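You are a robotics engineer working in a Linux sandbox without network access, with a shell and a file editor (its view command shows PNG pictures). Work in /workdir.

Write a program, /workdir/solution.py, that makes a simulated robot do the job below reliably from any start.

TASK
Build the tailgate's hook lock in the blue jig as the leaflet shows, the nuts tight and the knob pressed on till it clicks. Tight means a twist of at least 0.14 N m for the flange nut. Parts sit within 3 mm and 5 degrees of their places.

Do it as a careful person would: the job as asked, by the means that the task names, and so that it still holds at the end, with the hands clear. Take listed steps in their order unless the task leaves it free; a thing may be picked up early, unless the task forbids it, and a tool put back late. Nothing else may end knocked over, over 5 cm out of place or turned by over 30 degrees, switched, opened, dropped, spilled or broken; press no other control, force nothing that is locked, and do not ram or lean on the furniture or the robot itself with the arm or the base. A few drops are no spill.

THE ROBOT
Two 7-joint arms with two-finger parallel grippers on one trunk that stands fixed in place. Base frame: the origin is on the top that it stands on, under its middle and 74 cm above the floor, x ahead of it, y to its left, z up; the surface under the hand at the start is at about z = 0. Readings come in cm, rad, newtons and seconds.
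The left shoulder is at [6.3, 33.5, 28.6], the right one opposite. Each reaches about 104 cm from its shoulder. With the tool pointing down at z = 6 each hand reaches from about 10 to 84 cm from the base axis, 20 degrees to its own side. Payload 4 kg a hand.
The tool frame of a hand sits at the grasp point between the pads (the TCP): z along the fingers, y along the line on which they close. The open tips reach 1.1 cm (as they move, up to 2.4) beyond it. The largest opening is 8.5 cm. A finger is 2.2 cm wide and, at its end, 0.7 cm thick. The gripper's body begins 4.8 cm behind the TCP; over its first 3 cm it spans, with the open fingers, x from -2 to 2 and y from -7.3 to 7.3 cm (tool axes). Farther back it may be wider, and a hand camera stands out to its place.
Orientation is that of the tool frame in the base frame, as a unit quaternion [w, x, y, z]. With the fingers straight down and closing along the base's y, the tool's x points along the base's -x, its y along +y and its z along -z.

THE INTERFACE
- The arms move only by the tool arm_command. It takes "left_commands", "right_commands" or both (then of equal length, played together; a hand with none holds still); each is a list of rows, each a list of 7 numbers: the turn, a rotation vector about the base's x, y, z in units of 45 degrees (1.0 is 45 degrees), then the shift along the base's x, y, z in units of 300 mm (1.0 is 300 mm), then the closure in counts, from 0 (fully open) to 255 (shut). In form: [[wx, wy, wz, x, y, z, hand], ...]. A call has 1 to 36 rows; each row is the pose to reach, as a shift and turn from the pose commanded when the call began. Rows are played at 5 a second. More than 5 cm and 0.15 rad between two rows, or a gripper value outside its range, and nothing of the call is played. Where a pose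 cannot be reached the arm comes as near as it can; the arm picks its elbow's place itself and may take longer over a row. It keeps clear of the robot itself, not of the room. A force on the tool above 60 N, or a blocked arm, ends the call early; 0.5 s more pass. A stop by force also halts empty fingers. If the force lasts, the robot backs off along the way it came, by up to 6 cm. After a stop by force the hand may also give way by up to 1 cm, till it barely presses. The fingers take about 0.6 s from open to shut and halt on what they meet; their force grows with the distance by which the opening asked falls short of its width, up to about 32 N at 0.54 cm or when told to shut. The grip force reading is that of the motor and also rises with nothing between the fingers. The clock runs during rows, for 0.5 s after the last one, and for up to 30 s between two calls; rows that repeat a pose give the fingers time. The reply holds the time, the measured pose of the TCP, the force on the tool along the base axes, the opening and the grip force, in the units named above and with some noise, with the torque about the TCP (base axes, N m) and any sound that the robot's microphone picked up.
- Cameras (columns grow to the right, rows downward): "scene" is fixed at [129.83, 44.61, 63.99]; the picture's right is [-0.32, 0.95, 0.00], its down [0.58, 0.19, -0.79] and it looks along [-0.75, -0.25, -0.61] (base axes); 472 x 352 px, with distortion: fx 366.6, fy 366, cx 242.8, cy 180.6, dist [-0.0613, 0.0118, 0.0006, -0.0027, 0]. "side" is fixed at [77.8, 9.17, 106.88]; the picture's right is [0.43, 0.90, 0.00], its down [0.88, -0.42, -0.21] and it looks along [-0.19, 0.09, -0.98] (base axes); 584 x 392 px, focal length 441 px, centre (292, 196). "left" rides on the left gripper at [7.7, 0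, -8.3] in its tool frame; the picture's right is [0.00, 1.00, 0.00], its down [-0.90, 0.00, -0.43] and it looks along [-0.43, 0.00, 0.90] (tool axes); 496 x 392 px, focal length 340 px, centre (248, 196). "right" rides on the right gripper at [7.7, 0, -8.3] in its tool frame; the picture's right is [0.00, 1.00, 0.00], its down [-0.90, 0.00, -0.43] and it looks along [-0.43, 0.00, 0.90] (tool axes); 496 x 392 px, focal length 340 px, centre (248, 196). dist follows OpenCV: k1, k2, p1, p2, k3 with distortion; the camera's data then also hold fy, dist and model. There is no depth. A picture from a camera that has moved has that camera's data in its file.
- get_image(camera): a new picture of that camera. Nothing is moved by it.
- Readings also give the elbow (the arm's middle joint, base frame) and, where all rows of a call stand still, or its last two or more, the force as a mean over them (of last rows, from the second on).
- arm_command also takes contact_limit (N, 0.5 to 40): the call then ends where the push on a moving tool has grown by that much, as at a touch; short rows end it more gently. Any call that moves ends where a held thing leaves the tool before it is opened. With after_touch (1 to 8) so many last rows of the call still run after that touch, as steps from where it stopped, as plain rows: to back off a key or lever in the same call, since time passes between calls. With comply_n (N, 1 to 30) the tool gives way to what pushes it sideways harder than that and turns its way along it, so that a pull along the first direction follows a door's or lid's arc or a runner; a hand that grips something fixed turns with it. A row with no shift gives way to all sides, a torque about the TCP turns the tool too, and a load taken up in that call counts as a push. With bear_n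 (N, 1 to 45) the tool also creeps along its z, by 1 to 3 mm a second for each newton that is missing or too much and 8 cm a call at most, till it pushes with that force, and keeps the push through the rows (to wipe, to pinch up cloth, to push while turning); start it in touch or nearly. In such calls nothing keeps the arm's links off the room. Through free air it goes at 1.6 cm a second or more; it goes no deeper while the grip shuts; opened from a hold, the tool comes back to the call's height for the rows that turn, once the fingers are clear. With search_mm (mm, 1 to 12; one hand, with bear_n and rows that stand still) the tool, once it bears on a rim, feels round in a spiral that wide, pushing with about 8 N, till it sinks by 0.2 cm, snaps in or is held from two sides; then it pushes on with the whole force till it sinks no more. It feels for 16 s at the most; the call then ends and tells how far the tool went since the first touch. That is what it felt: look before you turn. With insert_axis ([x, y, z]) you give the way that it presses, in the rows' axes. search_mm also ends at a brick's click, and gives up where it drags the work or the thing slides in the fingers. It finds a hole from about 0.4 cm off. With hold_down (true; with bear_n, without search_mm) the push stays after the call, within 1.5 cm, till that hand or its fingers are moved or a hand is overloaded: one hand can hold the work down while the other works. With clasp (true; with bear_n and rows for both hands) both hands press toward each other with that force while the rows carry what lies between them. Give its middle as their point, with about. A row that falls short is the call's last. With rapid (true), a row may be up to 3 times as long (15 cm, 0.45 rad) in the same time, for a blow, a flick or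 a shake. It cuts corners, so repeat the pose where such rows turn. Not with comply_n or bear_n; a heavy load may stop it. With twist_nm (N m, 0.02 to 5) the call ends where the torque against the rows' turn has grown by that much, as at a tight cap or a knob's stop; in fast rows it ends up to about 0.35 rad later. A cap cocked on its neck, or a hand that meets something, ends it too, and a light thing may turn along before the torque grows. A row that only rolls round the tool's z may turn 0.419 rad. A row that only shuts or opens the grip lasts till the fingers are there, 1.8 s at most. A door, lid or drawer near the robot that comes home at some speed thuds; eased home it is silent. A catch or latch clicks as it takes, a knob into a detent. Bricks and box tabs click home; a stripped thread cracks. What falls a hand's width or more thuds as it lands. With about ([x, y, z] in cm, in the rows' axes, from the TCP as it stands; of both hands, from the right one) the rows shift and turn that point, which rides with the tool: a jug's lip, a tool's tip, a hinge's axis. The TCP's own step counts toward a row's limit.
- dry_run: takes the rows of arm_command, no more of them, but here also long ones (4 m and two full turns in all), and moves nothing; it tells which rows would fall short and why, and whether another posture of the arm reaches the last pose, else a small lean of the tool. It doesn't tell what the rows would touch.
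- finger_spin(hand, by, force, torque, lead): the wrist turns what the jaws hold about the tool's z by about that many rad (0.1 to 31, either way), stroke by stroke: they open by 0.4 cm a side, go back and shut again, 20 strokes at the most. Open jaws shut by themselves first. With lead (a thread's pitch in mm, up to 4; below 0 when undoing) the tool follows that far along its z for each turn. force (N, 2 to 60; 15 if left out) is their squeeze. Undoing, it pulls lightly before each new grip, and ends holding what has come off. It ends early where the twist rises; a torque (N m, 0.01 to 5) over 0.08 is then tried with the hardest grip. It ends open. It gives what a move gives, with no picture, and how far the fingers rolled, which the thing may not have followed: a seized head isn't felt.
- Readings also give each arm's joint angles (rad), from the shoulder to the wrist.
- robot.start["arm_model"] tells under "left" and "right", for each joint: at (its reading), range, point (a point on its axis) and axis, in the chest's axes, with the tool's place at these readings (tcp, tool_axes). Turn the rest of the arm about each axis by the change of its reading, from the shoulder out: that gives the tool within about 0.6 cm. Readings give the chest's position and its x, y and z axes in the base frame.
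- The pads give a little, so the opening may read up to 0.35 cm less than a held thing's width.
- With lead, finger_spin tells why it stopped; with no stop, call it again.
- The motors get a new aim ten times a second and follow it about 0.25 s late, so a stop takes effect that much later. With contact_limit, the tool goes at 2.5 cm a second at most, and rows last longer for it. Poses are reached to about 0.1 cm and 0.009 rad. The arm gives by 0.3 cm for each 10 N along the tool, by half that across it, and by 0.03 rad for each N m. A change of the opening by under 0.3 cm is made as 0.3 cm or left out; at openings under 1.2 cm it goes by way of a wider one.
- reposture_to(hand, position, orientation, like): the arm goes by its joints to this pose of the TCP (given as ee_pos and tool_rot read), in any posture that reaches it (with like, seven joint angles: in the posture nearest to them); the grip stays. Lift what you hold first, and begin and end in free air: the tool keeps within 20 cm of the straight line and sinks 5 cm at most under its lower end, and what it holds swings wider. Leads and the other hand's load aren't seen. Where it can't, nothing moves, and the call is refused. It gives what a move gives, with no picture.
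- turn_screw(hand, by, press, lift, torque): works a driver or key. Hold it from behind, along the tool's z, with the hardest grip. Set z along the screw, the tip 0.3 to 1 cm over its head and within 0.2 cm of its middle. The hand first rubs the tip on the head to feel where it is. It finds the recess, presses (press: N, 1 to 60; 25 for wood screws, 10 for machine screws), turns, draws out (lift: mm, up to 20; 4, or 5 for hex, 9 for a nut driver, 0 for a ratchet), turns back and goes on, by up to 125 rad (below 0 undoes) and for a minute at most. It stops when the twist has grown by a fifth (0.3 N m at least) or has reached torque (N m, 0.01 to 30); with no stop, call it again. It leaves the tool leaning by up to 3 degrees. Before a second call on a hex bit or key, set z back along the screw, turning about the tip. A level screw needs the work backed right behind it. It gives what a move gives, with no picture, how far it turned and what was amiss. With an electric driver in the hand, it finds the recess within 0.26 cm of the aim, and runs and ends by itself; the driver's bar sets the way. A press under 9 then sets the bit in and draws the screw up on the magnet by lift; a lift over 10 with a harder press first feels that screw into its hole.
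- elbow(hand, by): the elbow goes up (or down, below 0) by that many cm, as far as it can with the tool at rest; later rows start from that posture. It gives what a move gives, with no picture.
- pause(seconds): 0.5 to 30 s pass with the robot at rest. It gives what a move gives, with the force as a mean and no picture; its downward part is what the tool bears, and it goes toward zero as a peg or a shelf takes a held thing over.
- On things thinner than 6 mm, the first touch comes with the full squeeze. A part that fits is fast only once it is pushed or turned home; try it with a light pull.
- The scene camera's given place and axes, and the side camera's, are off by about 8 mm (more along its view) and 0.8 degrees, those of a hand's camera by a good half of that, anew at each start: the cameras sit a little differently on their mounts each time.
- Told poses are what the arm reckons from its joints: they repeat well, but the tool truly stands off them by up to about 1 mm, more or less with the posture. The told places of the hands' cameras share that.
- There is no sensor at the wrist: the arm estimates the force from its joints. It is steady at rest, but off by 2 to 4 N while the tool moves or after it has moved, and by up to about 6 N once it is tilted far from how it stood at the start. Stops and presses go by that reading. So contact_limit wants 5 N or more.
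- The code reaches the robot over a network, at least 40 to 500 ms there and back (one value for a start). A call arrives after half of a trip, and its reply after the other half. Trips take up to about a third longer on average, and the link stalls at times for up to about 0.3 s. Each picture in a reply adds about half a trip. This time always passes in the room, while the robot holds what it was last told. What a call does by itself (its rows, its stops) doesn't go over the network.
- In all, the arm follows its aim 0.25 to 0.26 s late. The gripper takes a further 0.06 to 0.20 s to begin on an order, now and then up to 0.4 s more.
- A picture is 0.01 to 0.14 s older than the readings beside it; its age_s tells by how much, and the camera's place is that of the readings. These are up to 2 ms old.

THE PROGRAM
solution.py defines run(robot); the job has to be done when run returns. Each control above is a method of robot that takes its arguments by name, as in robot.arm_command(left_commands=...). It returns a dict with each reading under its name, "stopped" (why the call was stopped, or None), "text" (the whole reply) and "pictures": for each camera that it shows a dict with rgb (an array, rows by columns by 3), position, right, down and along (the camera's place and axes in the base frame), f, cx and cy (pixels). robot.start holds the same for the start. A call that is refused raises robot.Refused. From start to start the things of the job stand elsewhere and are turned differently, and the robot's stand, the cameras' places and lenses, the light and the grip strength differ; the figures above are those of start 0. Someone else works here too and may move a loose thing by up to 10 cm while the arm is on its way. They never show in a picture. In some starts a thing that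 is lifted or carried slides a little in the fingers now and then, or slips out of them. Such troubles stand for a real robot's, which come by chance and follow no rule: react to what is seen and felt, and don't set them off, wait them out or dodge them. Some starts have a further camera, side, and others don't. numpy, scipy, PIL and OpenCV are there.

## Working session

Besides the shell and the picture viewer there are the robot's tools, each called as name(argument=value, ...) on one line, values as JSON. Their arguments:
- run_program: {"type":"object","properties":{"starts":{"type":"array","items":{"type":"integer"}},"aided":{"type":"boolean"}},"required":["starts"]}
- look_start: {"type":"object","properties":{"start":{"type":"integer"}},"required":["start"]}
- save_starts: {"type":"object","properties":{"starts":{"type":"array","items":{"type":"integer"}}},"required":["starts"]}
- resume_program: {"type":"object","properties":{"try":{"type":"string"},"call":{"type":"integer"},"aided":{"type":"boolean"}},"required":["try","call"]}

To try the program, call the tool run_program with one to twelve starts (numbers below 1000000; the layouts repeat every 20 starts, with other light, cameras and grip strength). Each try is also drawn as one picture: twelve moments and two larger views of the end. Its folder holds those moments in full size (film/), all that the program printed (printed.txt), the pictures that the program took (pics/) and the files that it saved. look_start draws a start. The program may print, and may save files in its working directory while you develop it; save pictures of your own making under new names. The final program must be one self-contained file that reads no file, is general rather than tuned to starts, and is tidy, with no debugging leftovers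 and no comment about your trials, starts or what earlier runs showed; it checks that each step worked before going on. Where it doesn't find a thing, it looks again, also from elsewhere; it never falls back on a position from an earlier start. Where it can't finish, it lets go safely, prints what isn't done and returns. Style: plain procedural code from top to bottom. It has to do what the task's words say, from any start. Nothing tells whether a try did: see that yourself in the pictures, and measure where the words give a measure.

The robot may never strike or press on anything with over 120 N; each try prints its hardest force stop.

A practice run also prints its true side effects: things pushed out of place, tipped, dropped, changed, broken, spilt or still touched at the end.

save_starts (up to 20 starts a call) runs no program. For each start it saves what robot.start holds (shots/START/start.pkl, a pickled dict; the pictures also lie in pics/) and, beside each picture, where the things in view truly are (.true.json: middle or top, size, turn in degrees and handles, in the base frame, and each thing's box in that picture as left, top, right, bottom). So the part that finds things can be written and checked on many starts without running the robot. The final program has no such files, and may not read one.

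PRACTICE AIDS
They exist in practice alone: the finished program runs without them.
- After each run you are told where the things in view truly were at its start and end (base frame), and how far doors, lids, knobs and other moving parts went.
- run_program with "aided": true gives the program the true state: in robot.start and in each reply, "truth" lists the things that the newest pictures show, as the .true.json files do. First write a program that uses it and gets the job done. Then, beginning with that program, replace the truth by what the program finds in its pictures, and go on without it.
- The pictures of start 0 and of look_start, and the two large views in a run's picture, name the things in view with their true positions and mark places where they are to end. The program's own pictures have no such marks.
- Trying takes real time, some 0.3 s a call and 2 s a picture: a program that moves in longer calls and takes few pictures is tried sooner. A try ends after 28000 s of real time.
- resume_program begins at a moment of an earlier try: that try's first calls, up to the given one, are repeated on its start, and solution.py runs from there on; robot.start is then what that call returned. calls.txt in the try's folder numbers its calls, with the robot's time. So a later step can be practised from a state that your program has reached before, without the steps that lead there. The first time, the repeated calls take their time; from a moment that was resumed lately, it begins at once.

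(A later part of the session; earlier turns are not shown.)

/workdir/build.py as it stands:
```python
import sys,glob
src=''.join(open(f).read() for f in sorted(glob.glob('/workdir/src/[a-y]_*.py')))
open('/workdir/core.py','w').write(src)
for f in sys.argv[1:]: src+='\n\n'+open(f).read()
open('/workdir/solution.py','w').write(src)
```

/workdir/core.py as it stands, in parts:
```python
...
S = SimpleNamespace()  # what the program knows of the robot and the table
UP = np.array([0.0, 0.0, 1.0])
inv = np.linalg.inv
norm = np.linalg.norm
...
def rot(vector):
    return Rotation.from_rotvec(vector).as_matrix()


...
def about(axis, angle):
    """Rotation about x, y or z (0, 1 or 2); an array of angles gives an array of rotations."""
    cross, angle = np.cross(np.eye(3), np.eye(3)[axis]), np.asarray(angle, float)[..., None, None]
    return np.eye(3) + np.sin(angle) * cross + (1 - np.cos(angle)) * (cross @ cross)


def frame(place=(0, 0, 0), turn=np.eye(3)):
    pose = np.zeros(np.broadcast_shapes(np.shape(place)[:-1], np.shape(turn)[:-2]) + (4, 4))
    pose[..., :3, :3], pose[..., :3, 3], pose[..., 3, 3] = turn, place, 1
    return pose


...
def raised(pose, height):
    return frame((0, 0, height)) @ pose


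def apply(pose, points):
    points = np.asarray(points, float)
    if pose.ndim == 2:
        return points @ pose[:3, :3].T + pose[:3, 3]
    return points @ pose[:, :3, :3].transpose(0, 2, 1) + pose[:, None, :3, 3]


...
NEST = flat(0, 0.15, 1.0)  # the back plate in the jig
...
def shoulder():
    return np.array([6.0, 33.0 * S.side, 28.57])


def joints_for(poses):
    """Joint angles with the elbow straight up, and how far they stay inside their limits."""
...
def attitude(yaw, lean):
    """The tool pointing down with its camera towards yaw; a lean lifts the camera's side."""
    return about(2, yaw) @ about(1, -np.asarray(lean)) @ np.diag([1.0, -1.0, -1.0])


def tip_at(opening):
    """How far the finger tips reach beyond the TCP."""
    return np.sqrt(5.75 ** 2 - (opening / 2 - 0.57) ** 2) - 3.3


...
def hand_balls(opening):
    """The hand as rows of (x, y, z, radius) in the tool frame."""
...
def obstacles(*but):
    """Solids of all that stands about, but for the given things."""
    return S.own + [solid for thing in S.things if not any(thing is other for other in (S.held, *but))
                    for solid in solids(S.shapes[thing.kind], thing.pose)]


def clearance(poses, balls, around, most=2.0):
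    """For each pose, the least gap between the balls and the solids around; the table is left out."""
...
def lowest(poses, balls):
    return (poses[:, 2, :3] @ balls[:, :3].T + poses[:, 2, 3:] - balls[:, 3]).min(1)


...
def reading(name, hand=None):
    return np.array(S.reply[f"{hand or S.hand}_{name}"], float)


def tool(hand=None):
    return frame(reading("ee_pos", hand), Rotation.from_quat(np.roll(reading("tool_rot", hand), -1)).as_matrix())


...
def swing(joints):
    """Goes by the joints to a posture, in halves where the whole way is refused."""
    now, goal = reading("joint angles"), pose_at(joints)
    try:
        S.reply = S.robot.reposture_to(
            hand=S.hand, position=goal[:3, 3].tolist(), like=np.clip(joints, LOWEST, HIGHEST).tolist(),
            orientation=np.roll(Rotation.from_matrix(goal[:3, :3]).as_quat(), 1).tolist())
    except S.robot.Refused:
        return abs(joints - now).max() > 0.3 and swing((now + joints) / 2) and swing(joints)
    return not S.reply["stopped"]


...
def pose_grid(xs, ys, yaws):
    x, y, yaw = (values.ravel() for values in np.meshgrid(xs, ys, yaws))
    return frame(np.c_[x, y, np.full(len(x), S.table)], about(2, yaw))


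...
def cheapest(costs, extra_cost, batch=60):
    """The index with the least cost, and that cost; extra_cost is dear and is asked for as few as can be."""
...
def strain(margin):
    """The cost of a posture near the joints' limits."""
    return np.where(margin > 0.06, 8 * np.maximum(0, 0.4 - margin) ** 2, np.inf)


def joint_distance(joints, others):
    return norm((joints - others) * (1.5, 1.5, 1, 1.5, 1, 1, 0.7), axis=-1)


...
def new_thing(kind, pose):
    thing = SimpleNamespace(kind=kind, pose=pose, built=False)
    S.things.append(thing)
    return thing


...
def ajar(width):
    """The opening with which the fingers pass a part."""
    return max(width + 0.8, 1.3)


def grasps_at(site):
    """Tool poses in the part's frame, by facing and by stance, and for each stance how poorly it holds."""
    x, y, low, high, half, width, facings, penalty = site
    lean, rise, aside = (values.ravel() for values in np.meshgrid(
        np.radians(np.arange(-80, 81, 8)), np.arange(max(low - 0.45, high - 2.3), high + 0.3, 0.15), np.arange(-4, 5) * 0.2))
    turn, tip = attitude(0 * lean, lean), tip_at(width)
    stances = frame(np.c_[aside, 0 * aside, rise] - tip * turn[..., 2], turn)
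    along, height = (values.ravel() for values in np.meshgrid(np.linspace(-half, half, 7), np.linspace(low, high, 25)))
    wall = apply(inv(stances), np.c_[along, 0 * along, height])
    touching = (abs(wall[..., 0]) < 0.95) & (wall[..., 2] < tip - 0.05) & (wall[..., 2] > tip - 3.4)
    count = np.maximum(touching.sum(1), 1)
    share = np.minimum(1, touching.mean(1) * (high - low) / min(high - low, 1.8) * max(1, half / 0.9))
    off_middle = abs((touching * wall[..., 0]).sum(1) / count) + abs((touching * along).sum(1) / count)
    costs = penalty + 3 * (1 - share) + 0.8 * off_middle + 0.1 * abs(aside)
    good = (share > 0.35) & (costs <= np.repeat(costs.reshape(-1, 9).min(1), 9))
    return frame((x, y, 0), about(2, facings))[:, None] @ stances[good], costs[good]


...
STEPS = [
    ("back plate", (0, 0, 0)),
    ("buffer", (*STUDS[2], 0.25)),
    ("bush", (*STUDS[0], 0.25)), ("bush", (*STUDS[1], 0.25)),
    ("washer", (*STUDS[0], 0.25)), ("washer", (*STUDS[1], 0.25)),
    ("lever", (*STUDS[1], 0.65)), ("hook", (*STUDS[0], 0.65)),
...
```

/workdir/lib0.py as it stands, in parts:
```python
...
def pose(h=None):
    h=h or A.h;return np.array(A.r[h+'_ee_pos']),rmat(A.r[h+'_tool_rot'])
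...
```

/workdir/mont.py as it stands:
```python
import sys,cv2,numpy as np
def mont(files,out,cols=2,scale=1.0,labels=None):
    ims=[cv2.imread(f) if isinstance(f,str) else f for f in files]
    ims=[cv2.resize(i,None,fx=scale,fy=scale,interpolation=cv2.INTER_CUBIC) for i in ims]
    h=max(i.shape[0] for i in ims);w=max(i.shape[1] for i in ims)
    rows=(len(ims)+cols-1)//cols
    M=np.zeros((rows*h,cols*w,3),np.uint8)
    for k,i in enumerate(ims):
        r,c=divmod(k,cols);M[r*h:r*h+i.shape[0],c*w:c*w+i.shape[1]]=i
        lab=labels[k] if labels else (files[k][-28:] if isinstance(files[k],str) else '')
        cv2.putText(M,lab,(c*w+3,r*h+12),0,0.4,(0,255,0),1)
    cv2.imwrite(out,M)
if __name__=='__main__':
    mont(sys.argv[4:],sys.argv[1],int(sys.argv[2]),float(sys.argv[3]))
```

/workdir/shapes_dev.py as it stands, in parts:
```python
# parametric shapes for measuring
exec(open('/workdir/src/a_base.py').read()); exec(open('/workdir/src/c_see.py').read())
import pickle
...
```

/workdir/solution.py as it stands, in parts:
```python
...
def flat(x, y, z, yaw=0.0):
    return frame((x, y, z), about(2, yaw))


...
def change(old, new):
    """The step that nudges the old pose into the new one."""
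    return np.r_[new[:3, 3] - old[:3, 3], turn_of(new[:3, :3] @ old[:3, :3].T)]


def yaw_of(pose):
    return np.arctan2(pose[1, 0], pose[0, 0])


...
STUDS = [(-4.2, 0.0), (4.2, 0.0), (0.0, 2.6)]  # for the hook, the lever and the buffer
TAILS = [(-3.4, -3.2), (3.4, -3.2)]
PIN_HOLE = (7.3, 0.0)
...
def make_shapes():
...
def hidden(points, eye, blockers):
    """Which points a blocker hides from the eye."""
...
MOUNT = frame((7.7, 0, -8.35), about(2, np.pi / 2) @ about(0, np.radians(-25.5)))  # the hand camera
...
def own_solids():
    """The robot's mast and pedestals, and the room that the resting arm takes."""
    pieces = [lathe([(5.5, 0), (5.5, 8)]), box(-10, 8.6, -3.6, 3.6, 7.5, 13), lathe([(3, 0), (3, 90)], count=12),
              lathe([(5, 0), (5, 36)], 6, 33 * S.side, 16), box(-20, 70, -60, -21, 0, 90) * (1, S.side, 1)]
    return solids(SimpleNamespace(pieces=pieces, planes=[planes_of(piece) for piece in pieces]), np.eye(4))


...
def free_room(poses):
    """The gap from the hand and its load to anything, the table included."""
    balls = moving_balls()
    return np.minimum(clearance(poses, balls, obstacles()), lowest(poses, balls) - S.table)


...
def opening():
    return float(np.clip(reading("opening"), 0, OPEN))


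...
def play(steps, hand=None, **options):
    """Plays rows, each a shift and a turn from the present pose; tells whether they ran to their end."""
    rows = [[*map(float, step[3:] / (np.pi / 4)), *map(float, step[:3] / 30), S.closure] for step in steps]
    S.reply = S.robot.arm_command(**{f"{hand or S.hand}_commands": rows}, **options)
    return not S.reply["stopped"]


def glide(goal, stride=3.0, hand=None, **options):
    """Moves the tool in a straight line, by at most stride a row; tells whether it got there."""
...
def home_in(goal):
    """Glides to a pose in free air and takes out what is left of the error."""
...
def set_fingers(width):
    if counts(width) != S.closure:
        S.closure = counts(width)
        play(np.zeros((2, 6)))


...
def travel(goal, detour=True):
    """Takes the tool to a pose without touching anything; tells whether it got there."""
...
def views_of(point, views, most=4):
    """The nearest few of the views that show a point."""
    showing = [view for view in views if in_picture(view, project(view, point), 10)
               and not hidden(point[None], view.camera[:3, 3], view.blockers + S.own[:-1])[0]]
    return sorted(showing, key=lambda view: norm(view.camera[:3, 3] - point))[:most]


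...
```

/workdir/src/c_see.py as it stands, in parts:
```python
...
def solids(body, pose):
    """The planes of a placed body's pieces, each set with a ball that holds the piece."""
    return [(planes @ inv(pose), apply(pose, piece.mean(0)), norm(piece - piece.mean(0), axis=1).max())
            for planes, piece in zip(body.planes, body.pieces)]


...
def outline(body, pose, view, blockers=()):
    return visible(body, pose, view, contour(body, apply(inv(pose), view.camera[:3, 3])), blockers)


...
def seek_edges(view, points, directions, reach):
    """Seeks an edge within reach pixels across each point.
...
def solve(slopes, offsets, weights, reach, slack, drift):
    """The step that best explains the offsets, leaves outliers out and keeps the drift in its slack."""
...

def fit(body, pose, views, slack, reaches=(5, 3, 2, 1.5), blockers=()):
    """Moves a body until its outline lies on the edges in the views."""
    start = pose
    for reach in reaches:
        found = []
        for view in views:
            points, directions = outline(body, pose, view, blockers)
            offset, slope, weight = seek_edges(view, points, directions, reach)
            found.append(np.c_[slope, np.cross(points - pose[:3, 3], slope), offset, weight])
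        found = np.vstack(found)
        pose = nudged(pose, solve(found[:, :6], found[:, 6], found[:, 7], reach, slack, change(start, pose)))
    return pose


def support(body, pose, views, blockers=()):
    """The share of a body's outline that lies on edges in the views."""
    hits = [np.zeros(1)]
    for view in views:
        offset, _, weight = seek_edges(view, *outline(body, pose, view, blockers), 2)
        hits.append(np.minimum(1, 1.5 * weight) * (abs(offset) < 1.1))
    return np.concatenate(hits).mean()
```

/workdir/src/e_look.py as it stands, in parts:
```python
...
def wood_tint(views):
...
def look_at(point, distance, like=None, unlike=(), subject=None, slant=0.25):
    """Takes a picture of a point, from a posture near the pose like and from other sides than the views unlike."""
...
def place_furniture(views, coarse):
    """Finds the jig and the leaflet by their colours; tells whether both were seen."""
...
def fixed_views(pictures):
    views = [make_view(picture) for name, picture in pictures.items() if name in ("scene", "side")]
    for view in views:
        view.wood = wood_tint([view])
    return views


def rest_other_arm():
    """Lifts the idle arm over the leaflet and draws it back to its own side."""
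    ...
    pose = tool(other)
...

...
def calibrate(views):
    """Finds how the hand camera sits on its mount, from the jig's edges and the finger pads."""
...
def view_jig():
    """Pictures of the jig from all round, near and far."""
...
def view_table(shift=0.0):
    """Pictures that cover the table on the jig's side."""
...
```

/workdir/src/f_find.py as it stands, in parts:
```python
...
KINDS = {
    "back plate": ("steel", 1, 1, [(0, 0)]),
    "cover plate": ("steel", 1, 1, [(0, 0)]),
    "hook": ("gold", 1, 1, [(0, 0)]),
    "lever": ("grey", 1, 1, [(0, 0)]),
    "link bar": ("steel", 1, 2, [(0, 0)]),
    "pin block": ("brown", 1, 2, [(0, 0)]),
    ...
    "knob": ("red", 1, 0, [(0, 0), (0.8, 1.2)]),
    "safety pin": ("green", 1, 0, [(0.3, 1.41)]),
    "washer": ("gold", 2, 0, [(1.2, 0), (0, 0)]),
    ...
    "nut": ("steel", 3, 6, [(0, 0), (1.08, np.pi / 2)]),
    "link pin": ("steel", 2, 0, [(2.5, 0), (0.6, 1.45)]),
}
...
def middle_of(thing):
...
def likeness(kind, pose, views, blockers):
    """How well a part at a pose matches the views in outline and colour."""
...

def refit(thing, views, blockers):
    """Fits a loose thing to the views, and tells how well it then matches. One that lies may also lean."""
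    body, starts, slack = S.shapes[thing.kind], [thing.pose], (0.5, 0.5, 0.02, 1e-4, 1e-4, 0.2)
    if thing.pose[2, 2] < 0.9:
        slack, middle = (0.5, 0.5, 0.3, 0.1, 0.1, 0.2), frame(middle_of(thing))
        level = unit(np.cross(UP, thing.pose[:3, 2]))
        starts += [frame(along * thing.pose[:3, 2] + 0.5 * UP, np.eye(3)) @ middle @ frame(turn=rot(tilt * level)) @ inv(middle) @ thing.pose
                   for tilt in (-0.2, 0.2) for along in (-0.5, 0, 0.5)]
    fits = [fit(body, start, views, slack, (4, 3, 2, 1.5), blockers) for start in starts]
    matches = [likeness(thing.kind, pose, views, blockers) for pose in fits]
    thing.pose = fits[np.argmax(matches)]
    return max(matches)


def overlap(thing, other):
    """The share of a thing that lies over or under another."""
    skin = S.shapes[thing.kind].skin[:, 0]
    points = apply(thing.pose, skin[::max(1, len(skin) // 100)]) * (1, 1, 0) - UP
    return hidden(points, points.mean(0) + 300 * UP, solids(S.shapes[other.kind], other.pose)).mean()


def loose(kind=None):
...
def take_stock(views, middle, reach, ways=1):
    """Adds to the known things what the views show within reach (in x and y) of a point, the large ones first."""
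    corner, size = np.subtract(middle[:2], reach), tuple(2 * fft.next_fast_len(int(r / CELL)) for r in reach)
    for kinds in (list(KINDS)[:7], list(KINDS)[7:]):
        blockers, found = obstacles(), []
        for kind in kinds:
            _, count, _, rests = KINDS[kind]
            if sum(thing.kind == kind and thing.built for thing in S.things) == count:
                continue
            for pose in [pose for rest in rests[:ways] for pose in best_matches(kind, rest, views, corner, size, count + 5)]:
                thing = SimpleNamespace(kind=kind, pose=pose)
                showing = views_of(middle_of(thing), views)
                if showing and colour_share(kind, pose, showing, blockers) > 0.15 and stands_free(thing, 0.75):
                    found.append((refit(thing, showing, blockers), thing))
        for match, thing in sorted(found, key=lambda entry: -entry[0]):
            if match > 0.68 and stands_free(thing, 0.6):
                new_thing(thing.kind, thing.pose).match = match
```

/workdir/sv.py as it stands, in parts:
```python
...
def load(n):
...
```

View /workdir/v/a.png

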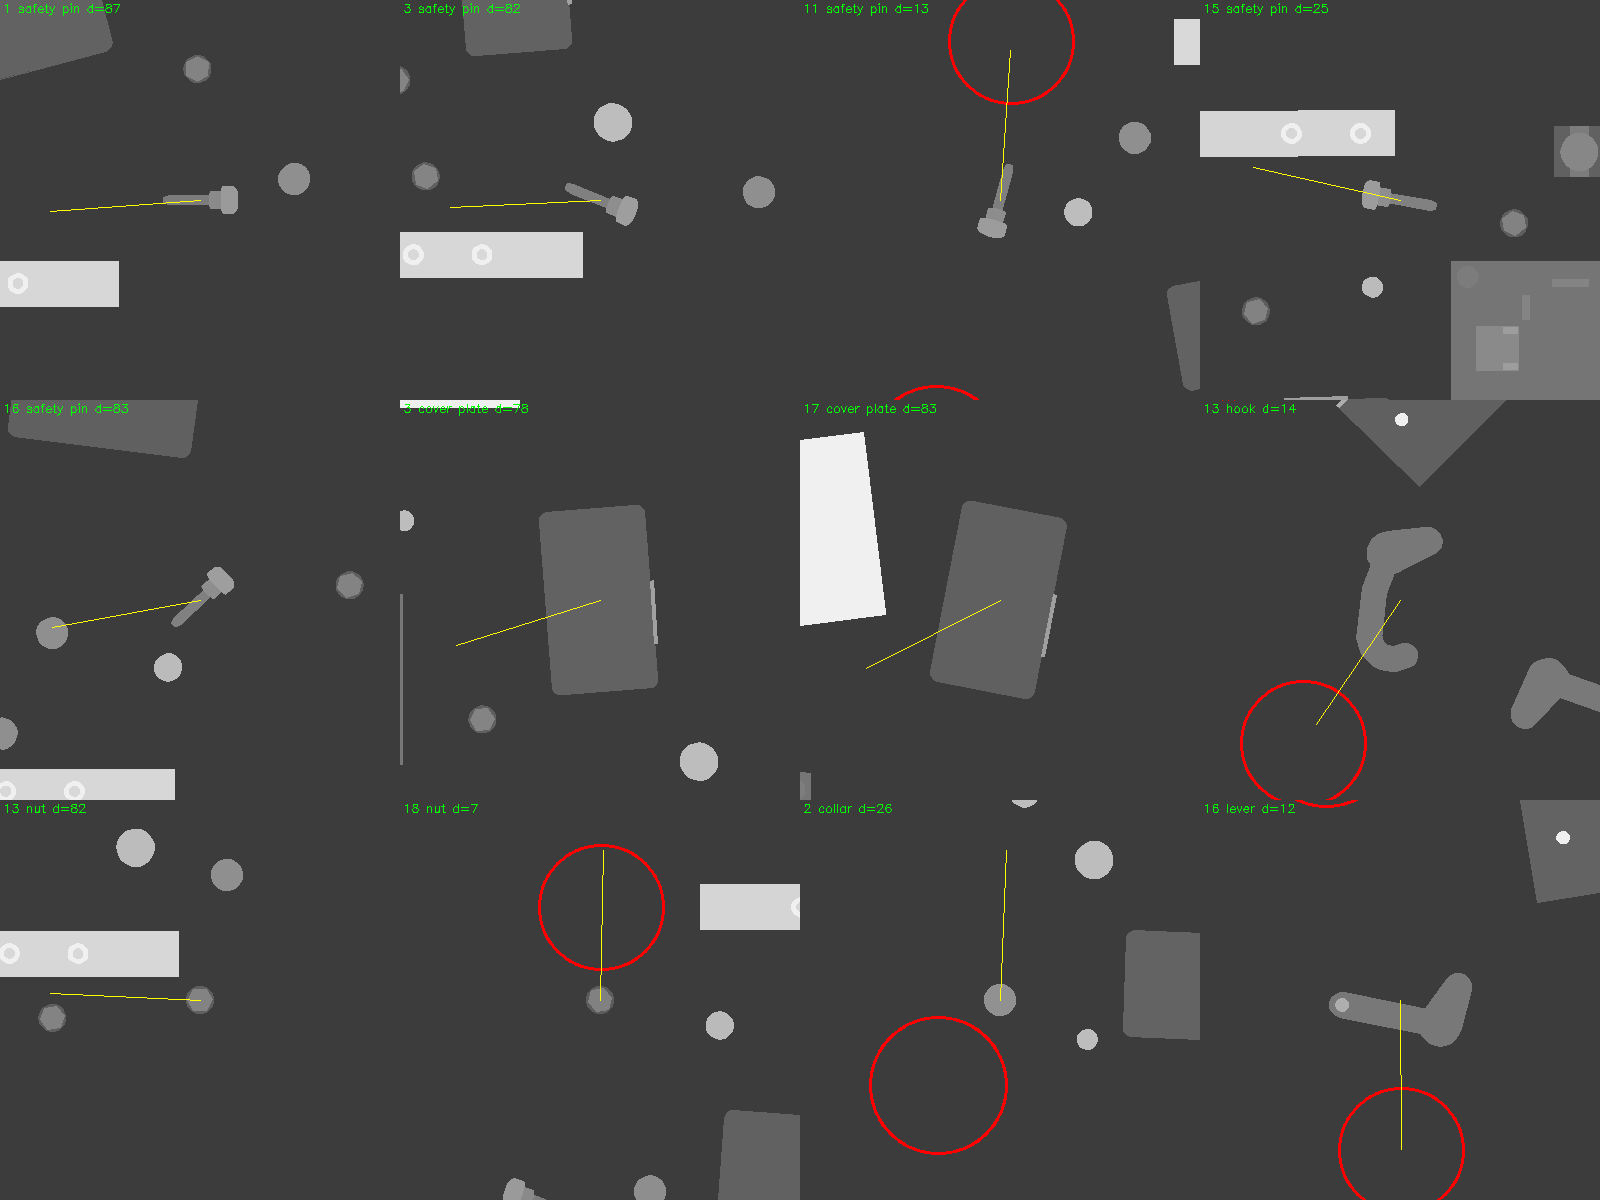

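```bash
cd /workdir && python - <<'EOF'
s = open('src/c_see.py').read()
a = s.index('def fit('); b = s.index('def support(')
s = s[:a] + '''def fit(parts, views, pivot, slack, blockers=(), reaches=(4, 3, 2, 1.5)):
    """The motion that brings the outlines of parts, as (body, pose), onto the edges in the views.

    The slack tells how freely they may shift along the pivot's axes and turn about them.
    """
    step, motion = np.zeros(6), np.eye(4)
    for reach in reaches:
        found, moved = [], [(body, motion @ pose) for body, pose in parts]
        each_other = [solid for part in moved for solid in solids(*part)] if len(parts) > 1 else []
        for view in views:
            outlines = [outline(*part, view, [*blockers, *each_other]) for part in moved]
            points, directions = (np.vstack(column) for column in zip(*outlines))
            offset, slope, weight = seek_edges(view, points, directions, reach)
            slope = slope @ pivot[:3, :3]
            found.append(np.c_[slope, np.cross(apply(inv(pivot), points) - step[:3], slope), offset, weight])
        found = np.vstack(found)
        step += solve(found[:, :6], found[:, 6], found[:, 7], reach, slack, step)
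        motion = pivot @ frame(step[:3], rot(step[3:])) @ inv(pivot)
    return motion


''' + s[b:]
open('src/c_see.py', 'w').write(s)

s = open('src/f_find.py').read()
a = s.index('def refit('); b = s.index('def overlap(')
s = s[:a] + '''def refit(thing, views, blockers, sink=0.02):
    """Fits a loose thing to the views, and tells how well it then matches. One that lies may also lean."""
    body, middle = S.shapes[thing.kind], frame(middle_of(thing))
    starts, slack = [thing.pose], (0.5, 0.5, sink, 1e-4, 1e-4, 0.2)
    if thing.pose[2, 2] < 0.9:
        slack, axis = (0.5, 0.5, 0.3, 0.1, 0.1, 0.2), thing.pose[:3, 2]
        starts += [middle @ frame(along * axis + 0.5 * UP, rot(tilt * np.cross(UP, axis))) @ inv(middle) @ thing.pose
                   for tilt in (-0.2, 0.2) for along in (-0.5, 0, 0.5)]
    fits = [fit([(body, start)], views, middle, slack, blockers) @ start for start in starts]
    matches = [likeness(thing.kind, pose, views, blockers) for pose in fits]
    thing.pose = fits[np.argmax(matches)]
    return max(matches)


''' + s[b:]
s = s.replace("new_thing(thing.kind, thing.pose).match = match", "new_thing(thing.kind, thing.pose)")
open('src/f_find.py', 'w').write(s)
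EOF
cat > src/g_grasp.py <<'EOF'


# ---------------------------------------------------------------- Choosing a grasp

ROUND, FLATS = np.arange(24) * np.pi / 12, np.array([0, np.pi])

# Where a part can be gripped: x and y of the spot, the foot and the top of the wall there, the wall's half length,
# the width, and the ways in which the hand may face. Only the first serves to build the part in; the others serve
# to fetch it from an awkward place.
SITES = {
    "back plate": [(0, 2.6, 1.6, 5.1, 0, 0.98, ROUND)],
    "cover plate": [(1.1, -4.66, 0.3, 2.35, 1.3, 0.24, FLATS), (0, -4.66, 0.3, 2.35, 0, 5, FLATS + np.pi / 2)],
    "hook": [(-4.15, 1.46, 0, 1, 1.1, 1.96, FLATS - 0.16), (0.26, -1.02, 0, 1, 0, 6.12, FLATS + 0.245),
             (0.5, -2, 0, 1, 0.6, 2.75, FLATS + 1.816), (-8.42, 0.1, 0, 1, 0.4, 2.15, FLATS + np.pi / 2)],
    "lever": [(3.2, 0, 0, 1, 1.2, 2, FLATS), (8, 0, 1, 2.4, 0, 1, ROUND), (-0.26, -1.02, 0, 1, 0, 6.12, FLATS - 0.245),
              (-0.5, -2, 0, 1, 0.6, 2.75, FLATS + 1.326)],
    "link bar": [(0, 0, 0, 0.8, 1.2, 2.02, FLATS), (3.4, 0, 0, 0.8, 0, 2.02, FLATS), (-3.4, 0, 0, 0.8, 0, 2.02, FLATS)],
    "buffer": [(0, 0, 0.6, 3.3, 0, 2.18, ROUND)],
    "bush": [(0, 0, 0.6, 3.3, 0, 1.58, ROUND)],
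    "washer": [(0, 0, 0, 0.4, 0, 2.96, ROUND)],
    "collar": [(0, 0, 0, 1.8, 0, 2.5, ROUND)],
    "link pin": [(0, 0, 1.7, 2.6, 0, 1.58, ROUND)],
    "nut": [(0, 0, 0.25, 1.4, 0.4, 1.7, ROUND[::4]), (0, 0, 0.25, 1.4, 0, 1.95, ROUND)],
    "safety pin": [(0, 0, 4.8, 5.6, 0, 2.2, ROUND)],
    "knob": [(0, 0, 1.9, 2.8, 0, 3, ROUND)],
}


def ajar(width):
    """The opening with which the fingers pass a part."""
    return max(width + 0.8, 1.3)


def grasps_at(site, most_lean):
    """Tool poses in the part's frame, by facing and by stance, and for each stance how poorly it holds."""
    x, y, low, high, half, width, facings = site
    lean, rise, aside = (values.ravel() for values in np.meshgrid(
        np.radians(np.arange(-most_lean, most_lean + 1, 8)), np.arange(max(low - 0.45, high - 2.3), high + 0.5, 0.15),
        np.arange(-4, 5) * 0.2))
    turn, tip = attitude(0 * lean, lean), tip_at(width)
    stances = frame(np.c_[aside, 0 * aside, rise] - tip * turn[..., 2], turn)
    along, height = (values.ravel() for values in np.meshgrid(np.linspace(-half, half, 7), np.linspace(low, high, 25)))
    wall = apply(inv(stances), np.c_[along, 0 * along, height])
    touching = (abs(wall[..., 0]) < 0.95) & (wall[..., 2] < tip - 0.05) & (wall[..., 2] > tip - 3.4)
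    count = np.maximum(touching.sum(1), 1)
    share = np.minimum(1, touching.mean(1) * (high - low) / min(high - low, 1.8) * max(1, half / 0.9))
    off_middle = (abs((touching * wall[..., 0]).sum(1)) + abs((touching * along).sum(1))) / count
    costs = 3 * (1 - share) + 0.8 * off_middle + 0.1 * abs(aside)
    good = (share > 0.3) & (costs <= np.repeat(costs.reshape(-1, 9).min(1), 9))
    return frame((x, y, 0), about(2, facings))[:, None] @ stances[good], costs[good]


def reach_cost(poses, width):
    """The cost of working at tool poses, from the joints' limits, the tool's slant and the table."""
    margin = np.minimum(joints_for(poses)[1], joints_for(raised(poses, 5))[1])
    tips = lowest(poses.reshape(-1, 4, 4), hand_balls(width)[:50]).reshape(margin.shape)
    slant, camera_low = abs(1 + poses[..., 2, 2]) ** 0.5, np.minimum(poses[..., 2, 0], 0)
    return np.where(tips > S.table + 0.12, strain(margin) + 1.5 * slant + 2 * camera_low ** 2, np.inf)


def crowding(poses, width, around, itself=()):
    """The cost of bringing the fingers down to tool poses among the solids around, astride the part itself."""
    costs, balls = np.zeros(len(poses)), hand_balls(ajar(width))
    for lift, wanted in ((0, 0.25), (0.7, 0.7), (2, 1), (4.5, 1)):
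        left = np.isfinite(costs)
        if left.any():
            lifted = raised(poses[left], lift)
            gap = np.minimum(clearance(lifted, balls, around, 1.0), lowest(lifted, balls) - S.table)
            clear = (gap > 0.1) & (clearance(lifted, balls, itself, 0.5) > 0.12)
            costs[left] += np.where(clear, 2.5 * np.maximum(0, wanted - gap), np.inf)
    return costs


def plan_grasp(thing, site, goal=None):
    """The best way to hold a thing at a site, where it lies and, if given, at its goal; None if there is none."""
    around, itself, width = obstacles(thing), solids(S.shapes[thing.kind], thing.pose), site[5]
    holds, poor = grasps_at(site, 64 if thing.pose[2, 2] > 0.9 else 144)
    picks, places = thing.pose @ holds, (thing.pose if goal is None else goal) @ holds
    later = 0 * places[..., 0, 0] if goal is None else reach_cost(places, width)
    if goal is not None and thing.kind == "nut":
        later[places[..., 2, 2] > -0.999] = np.inf  # it is spun about the tool's axis
    any_way_round = KINDS[thing.kind][2] != 1
    hoped, known = np.broadcast_to(later.min(0), later.shape) if any_way_round else later, {}

    def placing(facing, stance):
        facings = tuple(range(len(holds))) if any_way_round else (facing,)
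        if (facings, stance) not in known:
            total = later[facings, stance] + crowding(places[facings, stance], width, around)
            known[facings, stance] = total.min(), facings[np.argmin(total)]
        return known[facings, stance]

    def crowds(group):
        facing, stance = np.unravel_index(group, later.shape)
        costs = crowding(picks[facing, stance], width, around, itself)
        for k in np.flatnonzero(np.isfinite(costs) & (goal is not None)):
            costs[k] += placing(facing[k], stance[k])[0] - hoped[facing[k], stance[k]]
        return costs

    best, cost = cheapest((poor + reach_cost(picks, width) + hoped).ravel(), crowds, 80)
    if best is None:
        return None
    facing, stance = np.unravel_index(best, later.shape)
    plan = SimpleNamespace(hold=holds[facing, stance], width=width, cost=cost, spin=None)
    if goal is not None:
        plan.spin = inv(goal) @ places[placing(facing, stance)[1], stance] @ inv(plan.hold)
    return plan


def choose_grasp(thing, goal):
    """A grasp that builds the thing in; failing a fair one, one that only fetches it (its spin is None)."""
    sites = SITES[thing.kind]
    plans = [plan_grasp(thing, sites[0], goal)]
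    if plans[0] is None or plans[0].cost > 6:
        for rank, site in enumerate(sites):
            plans.append(plan_grasp(thing, site))
            if plans[-1] is not None:
                plans[-1].cost += 5 + 2 * (rank > 0)
    return min((plan for plan in plans if plan is not None), key=lambda plan: plan.cost, default=None)


def spare_place(thing, rest, width, goal):
    """A free place on the table for the held thing, from which it can be built in; None if there is none."""
    spots = pose_grid(np.arange(20, 76, 3.0), np.arange(0, 36, 3.0) * S.side, np.arange(12) * np.pi / 6)
    poses, around = spots @ rest, obstacles()
    tools, radius = poses @ inv(S.grip), norm((spots[:, :3, 3] - shoulder())[:, :2], axis=1)
    rim = S.shapes[thing.kind].edges[::5, 0]
    costs = (strain(joints_for(tools)[1]) + 0.01 * norm(tools[:, :3, 3] - tool()[:3, 3], axis=1)
             + 0.3 * joint_distance(joints_for(tools)[0], reading("joint angles"))
             + 0.1 * np.maximum(0, abs(radius - 48) - 8) + 0.3 * np.maximum(0, abs(apply(poses, rim)[..., 1]).max(1) - 33))

    def crowds(group):
        gap = clearance(poses[group], np.c_[rim, 0 * rim[:, 0]], around, 3.5)
        return np.where(gap > 1, 3.5 - gap, np.inf) + crowding(raised(tools[group], 0.15), width, around)

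    options = []
    for _ in range(12):
        best, cost = cheapest(costs, crowds)
        if best is None or len(options) == 4:
            break
        costs[(norm(poses[:, :3, 3] - poses[best, :3, 3], axis=1) < 7) & (poses[:, :2, 0] @ poses[best, :2, 0] > 0)] += 0.5
        costs[best] = np.inf
        plan = plan_grasp(SimpleNamespace(kind=thing.kind, pose=poses[best]), SITES[thing.kind][0], goal)
        if plan is not None:
            options.append((cost + plan.cost, best))
    return poses[min(options)[1]] if options else None
EOF
python build.py; cat > t.py <<'EOF'
exec(open('sv.py').read())
import sys, os
def world(n):
    f = f'v/world{n}.pkl'
    V = load(n)
    if not os.path.exists(f):
        take_stock(V, (51, 14 * S.side), (57, 30)); pickle.dump([(t.kind, t.pose) for t in loose()], open(f, 'wb'))
    else:
        for k, p in pickle.load(open(f, 'rb')): new_thing(k, p)
    return V
def fake(T):
    S.reply = {f'{S.hand}_ee_pos': T[:3, 3], f'{S.hand}_tool_rot': np.roll(Rotation.from_matrix(T[:3, :3]).as_quat(), 1), f'{S.hand}_joint angles': joints_for(T)[0], f'{S.hand}_opening': 2}
if __name__ == '__main__':
  for n in map(int, sys.argv[1:]):
    world(n); t0 = time.time(); out = []
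    for kind, place, *_ in STEPS:
        goal = S.jig.pose @ NEST @ frame(place); g = raised(goal, .3 if kind == 'washer' else 0)
        th = loose(kind)[0]; t1 = time.time()
        p = choose_grasp(th, g); m = middle_of(th)
        if p is None: out.append(f"NONE {kind}[{m[0]:.0f},{m[1]:.0f}]")
        elif p.cost > 5 or p.spin is None:
            out.append(f"{'S:' if p.spin is None else ''}{kind}[{m[0]:.0f},{m[1]:.0f}] c{p.cost:.1f} l{np.degrees(np.arcsin((th.pose @ p.hold)[2, 0])):.0f} w{p.width}")
            if p.spin is None:
                S.held = th; S.grip = inv(p.hold); fake(raised(th.pose @ p.hold, 4)); rest = frame((0, 0, th.pose[2, 3] - S.table), th.pose[:3, :3])
                sp = spare_place(th, rest, p.width, g); S.held = None
                if sp is None: out[-1] += ' NOSPOT'
                else: th.pose = sp; p = choose_grasp(th, g); out[-1] += f" ->{sp[0, 3]:.0f},{sp[1, 3]:.0f} c{p.cost:.1f}{'AGAIN' if p.spin is None else ''}"
        if time.time() - t1 > 8: out.append(f"slow {kind} {time.time() - t1:.0f}")
        th.pose = goal; th.built = True
    print(n, f"{time.time() - t0:.0f}s", ' | '.join(out), flush=True)
EOF
export OMP_NUM_THREADS=1; (timeout 560 python t.py 0 1 2 3 4 5 6 7 8 > o1.txt 2>&1 &) ; timeout 560 python t.py 9 10 11 12 13 14 15 16 17 18 > o2.txt 2>&1; sleep 3; cat o1.txt o2.txt
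```

```text
0 9s S:hook[89,17] c9.5 l32 w6.12 ->62,30 c2.7
1 8s S:lever[18,-26] c9.0 l-24 w1 ->32,-3 c0.8 | S:nut[92,-16] c7.0 l40 w1.7 ->62,-30 c0.2 | S:safety pin[93,-26] c6.1 l31 w2.2 ->62,-27 c2.0
2 9s S:lever[92,33] c9.1 l40 w1 ->56,3 c0.9 | collar[5,7] c6.2 l64 w2.5 | S:safety pin[27,18] c5.3 l-7 w2.2 ->32,3 c2.0
3 10s S:cover plate[81,-10] c7.8 l24 w5 ->23,0 c0.0 | NONE safety pin[87,-29]
4 5s S:lever[84,32] c8.1 l16 w1 ->50,3 c0.8 | hook[83,19] c5.1 l-16 w1.96 | S:nut[9,12] c6.4 l-16 w1.7 ->29,0 c0.2 | S:nut[11,24] c7.4 l-32 w1.7 ->29,0 c0.2 | S:nut[11,19] c7.0 l-24 w1.7 ->29,0 c0.2
5 8s S:lever[90,30] c8.9 l32 w1 ->65,30 c1.2 | hook[77,23] c5.2 l16 w1.96 | S:nut[20,21] c6.4 l-16 w1.7 ->32,3 c0.2 | S:nut[19,27] c6.9 l-24 w1.7 ->32,3 c0.2
6 3s 
7 4s S:nut[6,13] c7.5 l-32 w1.7 ->32,3 c0.2 | S:nut[8,25] c7.8 l-40 w1.7 ->32,3 c0.2
8 13s S:lever[93,25] c8.7 l24 w1 ->71,9 c0.8 | S:nut[7,13] c7.1 l-24 w1.7 ->29,6 c0.2 | S:nut[27,23] c5.7 l-8 w1.7 ->59,27 c0.2
9 8s S:lever[94,32] c8.8 l24 w1 ->71,12 c0.9 | S:nut[0,23] c7.6 l-32 w1.7 ->29,0 c0.2
10 7s S:lever[90,26] c8.7 l24 w1 ->53,3 c0.9 | S:nut[25,21] c5.7 l-8 w1.7 ->41,3 c0.2
11 7s S:lever[86,28] c8.7 l24 w1 ->53,3 c0.9 | NONE safety pin[5,20]
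12 3s hook[23,-28] c5.5 l-16 w1.96
13 5s S:hook[14,-22] c8.9 l-24 w1.96 ->23,0 c2.7 | S:nut[88,-37] c8.5 l32 w1.95 ->65,-30 c0.2
14 3s S:nut[24,26] c6.1 l-16 w1.7 ->35,3 c0.2
15 11s S:lever[91,24] c8.9 l32 w1 ->62,30 c0.9 | collar[9,1] c5.5 l40 w2.5 | S:nut[19,19] c6.4 l-16 w1.7 ->29,0 c0.2 | S:safety pin[31,28] c7.5 l5 w2.2 ->32,3 c2.1
16 9s S:lever[6,-21] c9.4 l-32 w1 ->26,-6 c0.7 | S:nut[100,-17] c7.5 l56 w1.7 ->62,-30 c0.2 | S:safety pin[88,-18] c5.9 l32 w2.2 ->62,-33 c1.8
17 11s hook[24,-24] c5.1 l-16 w1.96 | S:cover plate[80,5] c10.2 l40 w5 ->26,-12 c0.4 | S:nut[92,-35] c6.8 l32 w1.7 ->62,-33 c0.2
18 4s S:nut[6,26] c10.8 l-48 w1.95 ->29,6 c0.2
```

```bash
cd /workdir && cat > src/h_handle.py <<'EOF'


# ---------------------------------------------------------------- Picking up and putting down

def note(*words):
    pass


def part_of(thing):
    return S.shapes[thing.kind], thing.pose


def can_stand_at(poses, gap=1.0):
    return (joints_for(poses)[1] > 0.05) & (free_room(poses) > gap)


def close_views(thing, grasp):
    """Two pictures of a thing from either side, with the hand held as for the grasp."""
    middle, views = middle_of(thing), []
    back = 6 + 0.7 * max(0, norm(apply(inv(grasp) @ thing.pose, S.shapes[thing.kind].corners), axis=1).max() - 4)
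    blockers = obstacles(thing)
    nearer = np.sign(apply(inv(grasp), tool()[:3, 3])[1]) or 1
    for side in (nearer, -nearer):
        poses = np.array([raised(grasp @ frame((x, side * y, -back - more)), up) for y in (3.5, 2, 0.5)
                          for more, up in ((0, 0), (0, 2), (3, 0), (-3, 3), (3, 3)) for x in (0, -2.5, 2.5)])
        poses = [pose for pose in poses[can_stand_at(poses)]
                 if not hidden(middle[None], (pose @ S.mount)[:3, 3], blockers)[0]]
        if poses and travel(poses[0]):
            views.append(snap())
        else:
            views += look_at(middle, back + 14, grasp, views, thing)
    return views


def review(views, middle, target=None):
    """Brings the known things round a point up to date: some may have been moved."""
    gone = False
    for thing in loose():
        showing = views_of(middle_of(thing), views)
        if norm(middle_of(thing) - middle) < 14 and (len(showing) > 1 or (showing and thing is target)):
            match = refit(thing, showing, obstacles(thing), 0.1 if len(showing) > 1 else 0.01)
            note("review", thing.kind, match, thing.pose[:3, 3], thing is target)
            if match < 0.55:
                S.things, gone = [other for other in S.things if other is not thing], True
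    take_stock(views, middle, (18, 18) if gone else (12, 12), 2 if gone else 1)


def is_known(thing):
    return any(thing is other for other in S.things)


def check_grip(view):
    """Measures how the held part sits in the fingers; tells whether it is still there."""
    body, pose = S.shapes[S.held.kind], view.tool @ S.grip
    pivot = view.tool @ frame((0, 0, tip_at(view.opening) - 0.7))
    long = np.ptp(body.corners, axis=0).max() > 5
    slack = (0.05, 0.05, 0.05, 0.02, 0.02, 0.02) if long else (0.05, 0.05, 0.006, 0.001, 0.003, 0.001)
    pose = fit([(body, pose)], [view], pivot, slack, reaches=(8, 5, 3, 2, 1.5)) @ pose
    match = support(body, pose, [view])
    note("grip", S.held.kind, match, change(S.grip, inv(view.tool) @ pose), view.opening)
    S.grip = inv(view.tool) @ pose
    return match > 0.4


def let_go(width):
    """Opens the fingers, and draws them up and off the part."""
    thing, S.held = S.held, None
    thing.pose = tool() @ S.grip
    set_fingers(ajar(width))
    top = apply(thing.pose, S.shapes[thing.kind].corners)[:, 2].max()
    glide(raised(tool(), max(1.5, top + 1.2 - lowest(tool()[None], hand_balls(width))[0])), 1.5)


def pick(thing, goal):
    """Picks a thing up and gives the plan by which it is held; None where that fails."""
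    plan = choose_grasp(thing, goal)
    if plan is None:
        return None
    set_fingers(ajar(plan.width))
    before = thing.pose
    review(close_views(thing, thing.pose @ plan.hold), middle_of(thing), thing)
    if not is_known(thing):
        return None
    itself = solids(*part_of(thing))
    if (norm(change(before, thing.pose)[:3]) > 0.5
            or np.isinf(crowding((thing.pose @ plan.hold)[None], plan.width, obstacles(thing), itself)[0])):
        plan = choose_grasp(thing, goal)
        if plan is None:
            return None
        set_fingers(ajar(plan.width))
    grasp = thing.pose @ plan.hold
    note("plan", thing.kind, plan.cost, plan.spin is not None, grasp[:3, 3], np.degrees(np.arcsin(grasp[2, 0])))
    top = apply(thing.pose, S.shapes[thing.kind].corners)[:, 2].max()
    above = raised(grasp, min(4.5, top + 0.8 - lowest(grasp[None], hand_balls(plan.width))[0]))
    if not (travel(above) and home_in(above)):
        return None
    if not glide(grasp, 0.4, contact_limit=9) or norm(change(tool(), grasp)[:3]) > 0.25:
        glide(above)
        return None
    S.grip = inv(tool()) @ thing.pose
    S.grip[1, 3] = inv(plan.hold)[1, 3]
    set_fingers(plan.width - 0.4 if thing.kind == "buffer" else 0)
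    if not plan.width - 0.5 < opening() < plan.width + 0.3:
        set_fingers(ajar(plan.width))
        glide(above)
        return None
    S.held = thing
    glide(raised(tool(), 4), 0.6)
    return plan if check_grip(snap()) else None


def lower(goal, height, tight=()):
    """Lowers the held part from a height over its goal, slowly where it threads on; gives the height that is left."""
    heights, down = [], height
    while down > 0:
        down = max(0, down - (0.08 if any(-0.3 < down - level < 0.55 for level in (*tight, 0)) else 0.3))
        heights.append(down)
    for first in range(0, len(heights), 36):
        steps = [change(tool(), raised(goal, down) @ inv(S.grip)) for down in heights[first:first + 36]]
        if not play(steps, contact_limit=6):
            break
    return (tool() @ S.grip)[2, 3] - goal[2, 3]


def set_down(rest, plan, goal):
    """Puts the held part on a free spot of the table, at rest as given."""
    place = spare_place(S.held, rest, plan.width, goal)
    if place is None or not travel(raised(place, 2) @ inv(S.grip)) or not check_grip(snap()):
        return False
    lower(place, 2)
    let_go(plan.width)
    return True
EOF
cat > src/i_build.py <<'EOF'


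# ---------------------------------------------------------------- The leaflet's steps

# Each part, the step whose part it goes on, its place there, and the heights over that place at which it threads on.
STEPS = [
    ("back plate", None, NEST[:3, 3], (0.5,)),
    ("buffer", 0, (*STUDS[2], 0.25), (5.2,)),
    ("bush", 0, (*STUDS[0], 0.25), (5.2,)),
    ("bush", 0, (*STUDS[1], 0.25), (5.2,)),
    ("washer", 2, (0, 0, 0), (5.2, 3.3)),
    ("washer", 3, (0, 0, 0), (5.2, 3.3)),
    ("lever", 3, (0, 0, 0.4), (4.8, 2.9)),
    ("hook", 2, (0, 0, 0.4), (4.8, 2.9, 1.8)),
    ("link bar", 0, (0, TAILS[0][1], 1.65), (0,)),
    ("link pin", 8, (-3.4, 0, -0.9), (1.7, 0.9)),
    ("link pin", 8, (3.4, 0, -0.9), (1.7, 0.9)),
    ("collar", 2, (0, 0, 1.4), (3.8, 1.9)),
    ("collar", 3, (0, 0, 1.4), (3.8, 1.9)),
    ("cover plate", 0, (0, 0, 3.55), (1.9,)),
    ("nut", 0, (*STUDS[0], 3.8), (1.7,)),
    ("nut", 0, (*STUDS[1], 3.8), (1.7,)),
    ("nut", 0, (*STUDS[2], 3.8), (1.7,)),
    ("safety pin", 13, (*PIN_HOLE, -3.55), (3.8, 1.65, 0.25)),
    ("knob", 6, (8, 0, 1), (1.8,)),
]


def goal_of(number):
    """Where a step's part is to go, from how the parts under it sit."""
    kind, base, place, _ = STEPS[number]
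    yaw = yaw_of(S.jig.pose if base is None or kind in ("hook", "lever") else S.built[0].pose)
    spot = apply(S.jig.pose if base is None else S.built[base].pose, place)
    if kind == "link bar":
        ends = np.array([apply(S.built[7].pose, (0.8, -3.2, 1)), apply(S.built[6].pose, (-0.8, -3.2, 1))])
        spot, yaw = ends.mean(0), np.arctan2(*(ends[1] - ends[0])[1::-1])
    return flat(*spot, yaw)


def find_lock(views):
    """Fits the jig and all that is built, as one, to the views."""
    things = [S.jig, *S.built]
    blockers = obstacles(*things)
    if S.held is not None:
        views = [SimpleNamespace(**{**vars(view), "blockers": view.blockers + solids(S.shapes[S.held.kind], view.tool @ S.grip)})
                 for view in views]
    motion = fit([part_of(thing) for thing in things], views, S.jig.pose, (0.1, 0.1, 0.03, 1e-4, 1e-4, 0.002), blockers)
    note("lock", change(S.jig.pose, motion @ S.jig.pose))
    for thing in things:
        thing.pose = motion @ thing.pose


def settle(thing, views):
    """Measures how a part has come to sit in the lock, and tells how well it matches."""
    blockers = obstacles(thing)
    pivot = flat(*thing.pose[:3, 3], yaw_of(thing.pose))
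    motion = fit([part_of(thing)], views, pivot, (0.05, 0.05, 0.002, 1e-4, 1e-4, 0.02), blockers)
    note("settle", thing.kind, change(thing.pose, motion @ thing.pose))
    thing.pose = motion @ thing.pose
    return support(*part_of(thing), views, blockers)


def build_in(number, plan):
    """Takes the held part to its place and lowers it there; tells whether it went home."""
    thing, tight, views = S.held, STEPS[number][3], []
    lift = tight[0] + 0.8
    for height in (lift + 4, lift):
        if not travel(raised(goal_of(number) @ plan.spin, height) @ inv(S.grip)):
            return False
        views.append(snap())
        if not check_grip(views[-1]):
            return False
        find_lock(views)
    goal = goal_of(number) @ plan.spin
    short = 0.3 if thing.kind == "washer" else 0
    home_in(raised(goal, lift) @ inv(S.grip))
    left = lower(raised(goal, short), lift - short, np.subtract(tight, short))
    note("left", left, reading("ft_force"), S.reply["stopped"])
    if left > 0.2:
        return False
    let_go(plan.width)
    thing.pose = goal
    views = [snap()]
    find_lock(views)
    thing.built = True
    S.built.append(thing)
    note("match", settle(thing, views))
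    return True


def do_step(number):
    kind = STEPS[number][0]
    for _ in range(5):
        goal = raised(goal_of(number), 0.3 * (kind == "washer"))
        things = loose(kind)
        if not things:
            return False
        thing = things[0]
        rest = frame((0, 0, thing.pose[2, 3] - S.table), thing.pose[:3, :3])
        plan = pick(thing, goal)
        if plan is None:
            if S.held is not None:
                return False
        elif plan.spin is None:
            if not set_down(rest, plan, goal):
                return False
        else:
            return build_in(number, plan)
    return False
EOF
cat > src/r_run.py <<'EOF'


def set_up(robot):
    vars(S).clear()
    vars(S).update(robot=robot, reply=robot.start, shapes=make_shapes(), things=[], built=[], held=None, closure=0,
                   table=0.0, mount=MOUNT, slips=[], wood=None)
    S.jig, S.leaflet = new_thing("jig", np.eye(4)), new_thing("leaflet", np.eye(4))
    seen = place_furniture(fixed_views(robot.start["pictures"]), True)
    S.side = 1 if S.jig.pose[1, 3] > 0 else -1
    S.hand, S.own = "left" if S.side > 0 else "right", own_solids()
    S.home = frame((42, 24 * S.side, 24), attitude(0, 0))
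    return seen


def survey():
    rest_other_arm()
    views = view_jig()
    S.wood = wood_tint(views)
    for view in views:
        view.wood = S.wood
    place_furniture(views, False)
    ok = calibrate(views)
    views += view_table()
    place_furniture(views, False)
    take_stock(views, (51, 14 * S.side), (57, 30))
    return ok
EOF
cat > dev.py <<'EOF'
import pickle, time, copy, os, traceback, glob
np.set_printoptions(precision=3, suppress=True, linewidth=200)
def log(*a):
    with open('log.txt', 'a') as f: print(*a, file=f)
def note(*a): log('   #', *[round(float(x), 3) if isinstance(x, (float, np.floating)) else x for x in a])
class Spy:
    def __init__(s, robot, n=0): s.r = robot; s.start = robot.start; s.Refused = robot.Refused; s.n = n
    def __getattr__(s, name):
        def call(**kw):
            s.n += 1
            try: r = getattr(s.r, name)(**kw)
            except s.Refused as e:
                log(s.n, name, 'REFUSED', str(e)[:200]); raise
            h = getattr(S, 'hand', 'left')
            if name == 'get_image': log(s.n, 'image', kw['camera']); s.truth = r.get('truth'); return r
            rows = kw.get(h + '_commands'); opt = {k: v for k, v in kw.items() if 'commands' not in k and k not in ('hand', 'orientation', 'like', 'position')}
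            d = f"{len(rows)}r d={np.array(rows[-1][3:6]) * 30} w={np.array(rows[-1][:3]) * np.pi / 4} g={rows[-1][6]}" if rows else ''
            if h + '_ee_pos' in r:
                extra = [l for l in r['text'].split('\n') if l.strip() and not l.startswith(('left_', 'right_', 't:', 'chest'))]
                log(s.n, f"t={r['t']}", name[:6], d, opt or '', '->', r[h + '_ee_pos'], 'F', r[h + '_ft_force'], 'T', r[h + '_torque'], 'op', r[h + '_opening'], r[h + '_gripper_force'], r['stopped'] or '', '|', ' / '.join(extra)[:400])
            return r
        return call
def state():
    d = {k: v for k, v in vars(S).items() if k not in ('robot', 'shapes', 'reply')}
    d['reply'] = {k: v for k, v in S.reply.items() if k not in ('pictures', 'truth')}; return d
def checkpoint(tag):
    os.makedirs('cp', exist_ok=True); pickle.dump(state(), open(f'cp/{S.robot.n}.pkl', 'wb')); log('CHECKPOINT', S.robot.n, tag)
def restore(robot, run, n):
    vars(S).clear(); vars(S).update(pickle.load(open(f'/workdir/runs/{run}/cp/{n}.pkl', 'rb'))); S.shapes = make_shapes(); S.robot = Spy(robot, n)
_make_view, _snap = make_view, snap
def make_view(picture):
    global LAST; LAST = picture; return _make_view(picture)
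def snap():
    v = _snap(); os.makedirs('views', exist_ok=True)
    pickle.dump(({k: x for k, x in LAST.items() if k != 'rgb'}, cv2.imencode('.png', LAST['rgb'])[1], v.opening, state()), open(f'views/{S.robot.n}.pkl', 'wb')); return v
EOF
cat > x_run.py <<'EOF'
RESUME = None
def run(robot):
    if RESUME: restore(robot, *RESUME)
    else:
        set_up(Spy(robot)); print(survey(), len(loose()))
    try:
        for number in range(len(S.built), 14):
            checkpoint(f'step {number} {STEPS[number][0]}')
            if not do_step(number): print('failed', number); break
    except Exception: traceback.print_exc(); log(traceback.format_exc())
    checkpoint('end'); print(len(S.built), S.reply['t'], time.process_time())
EOF
python - <<'EOF'
s = open('/workdir/src/e_look.py').read()
print('set_up' in s)
EOF
python build.py dev.py x_run.py; python -m pyflakes solution.py 2>/dev/null | head
```

```text
False
```

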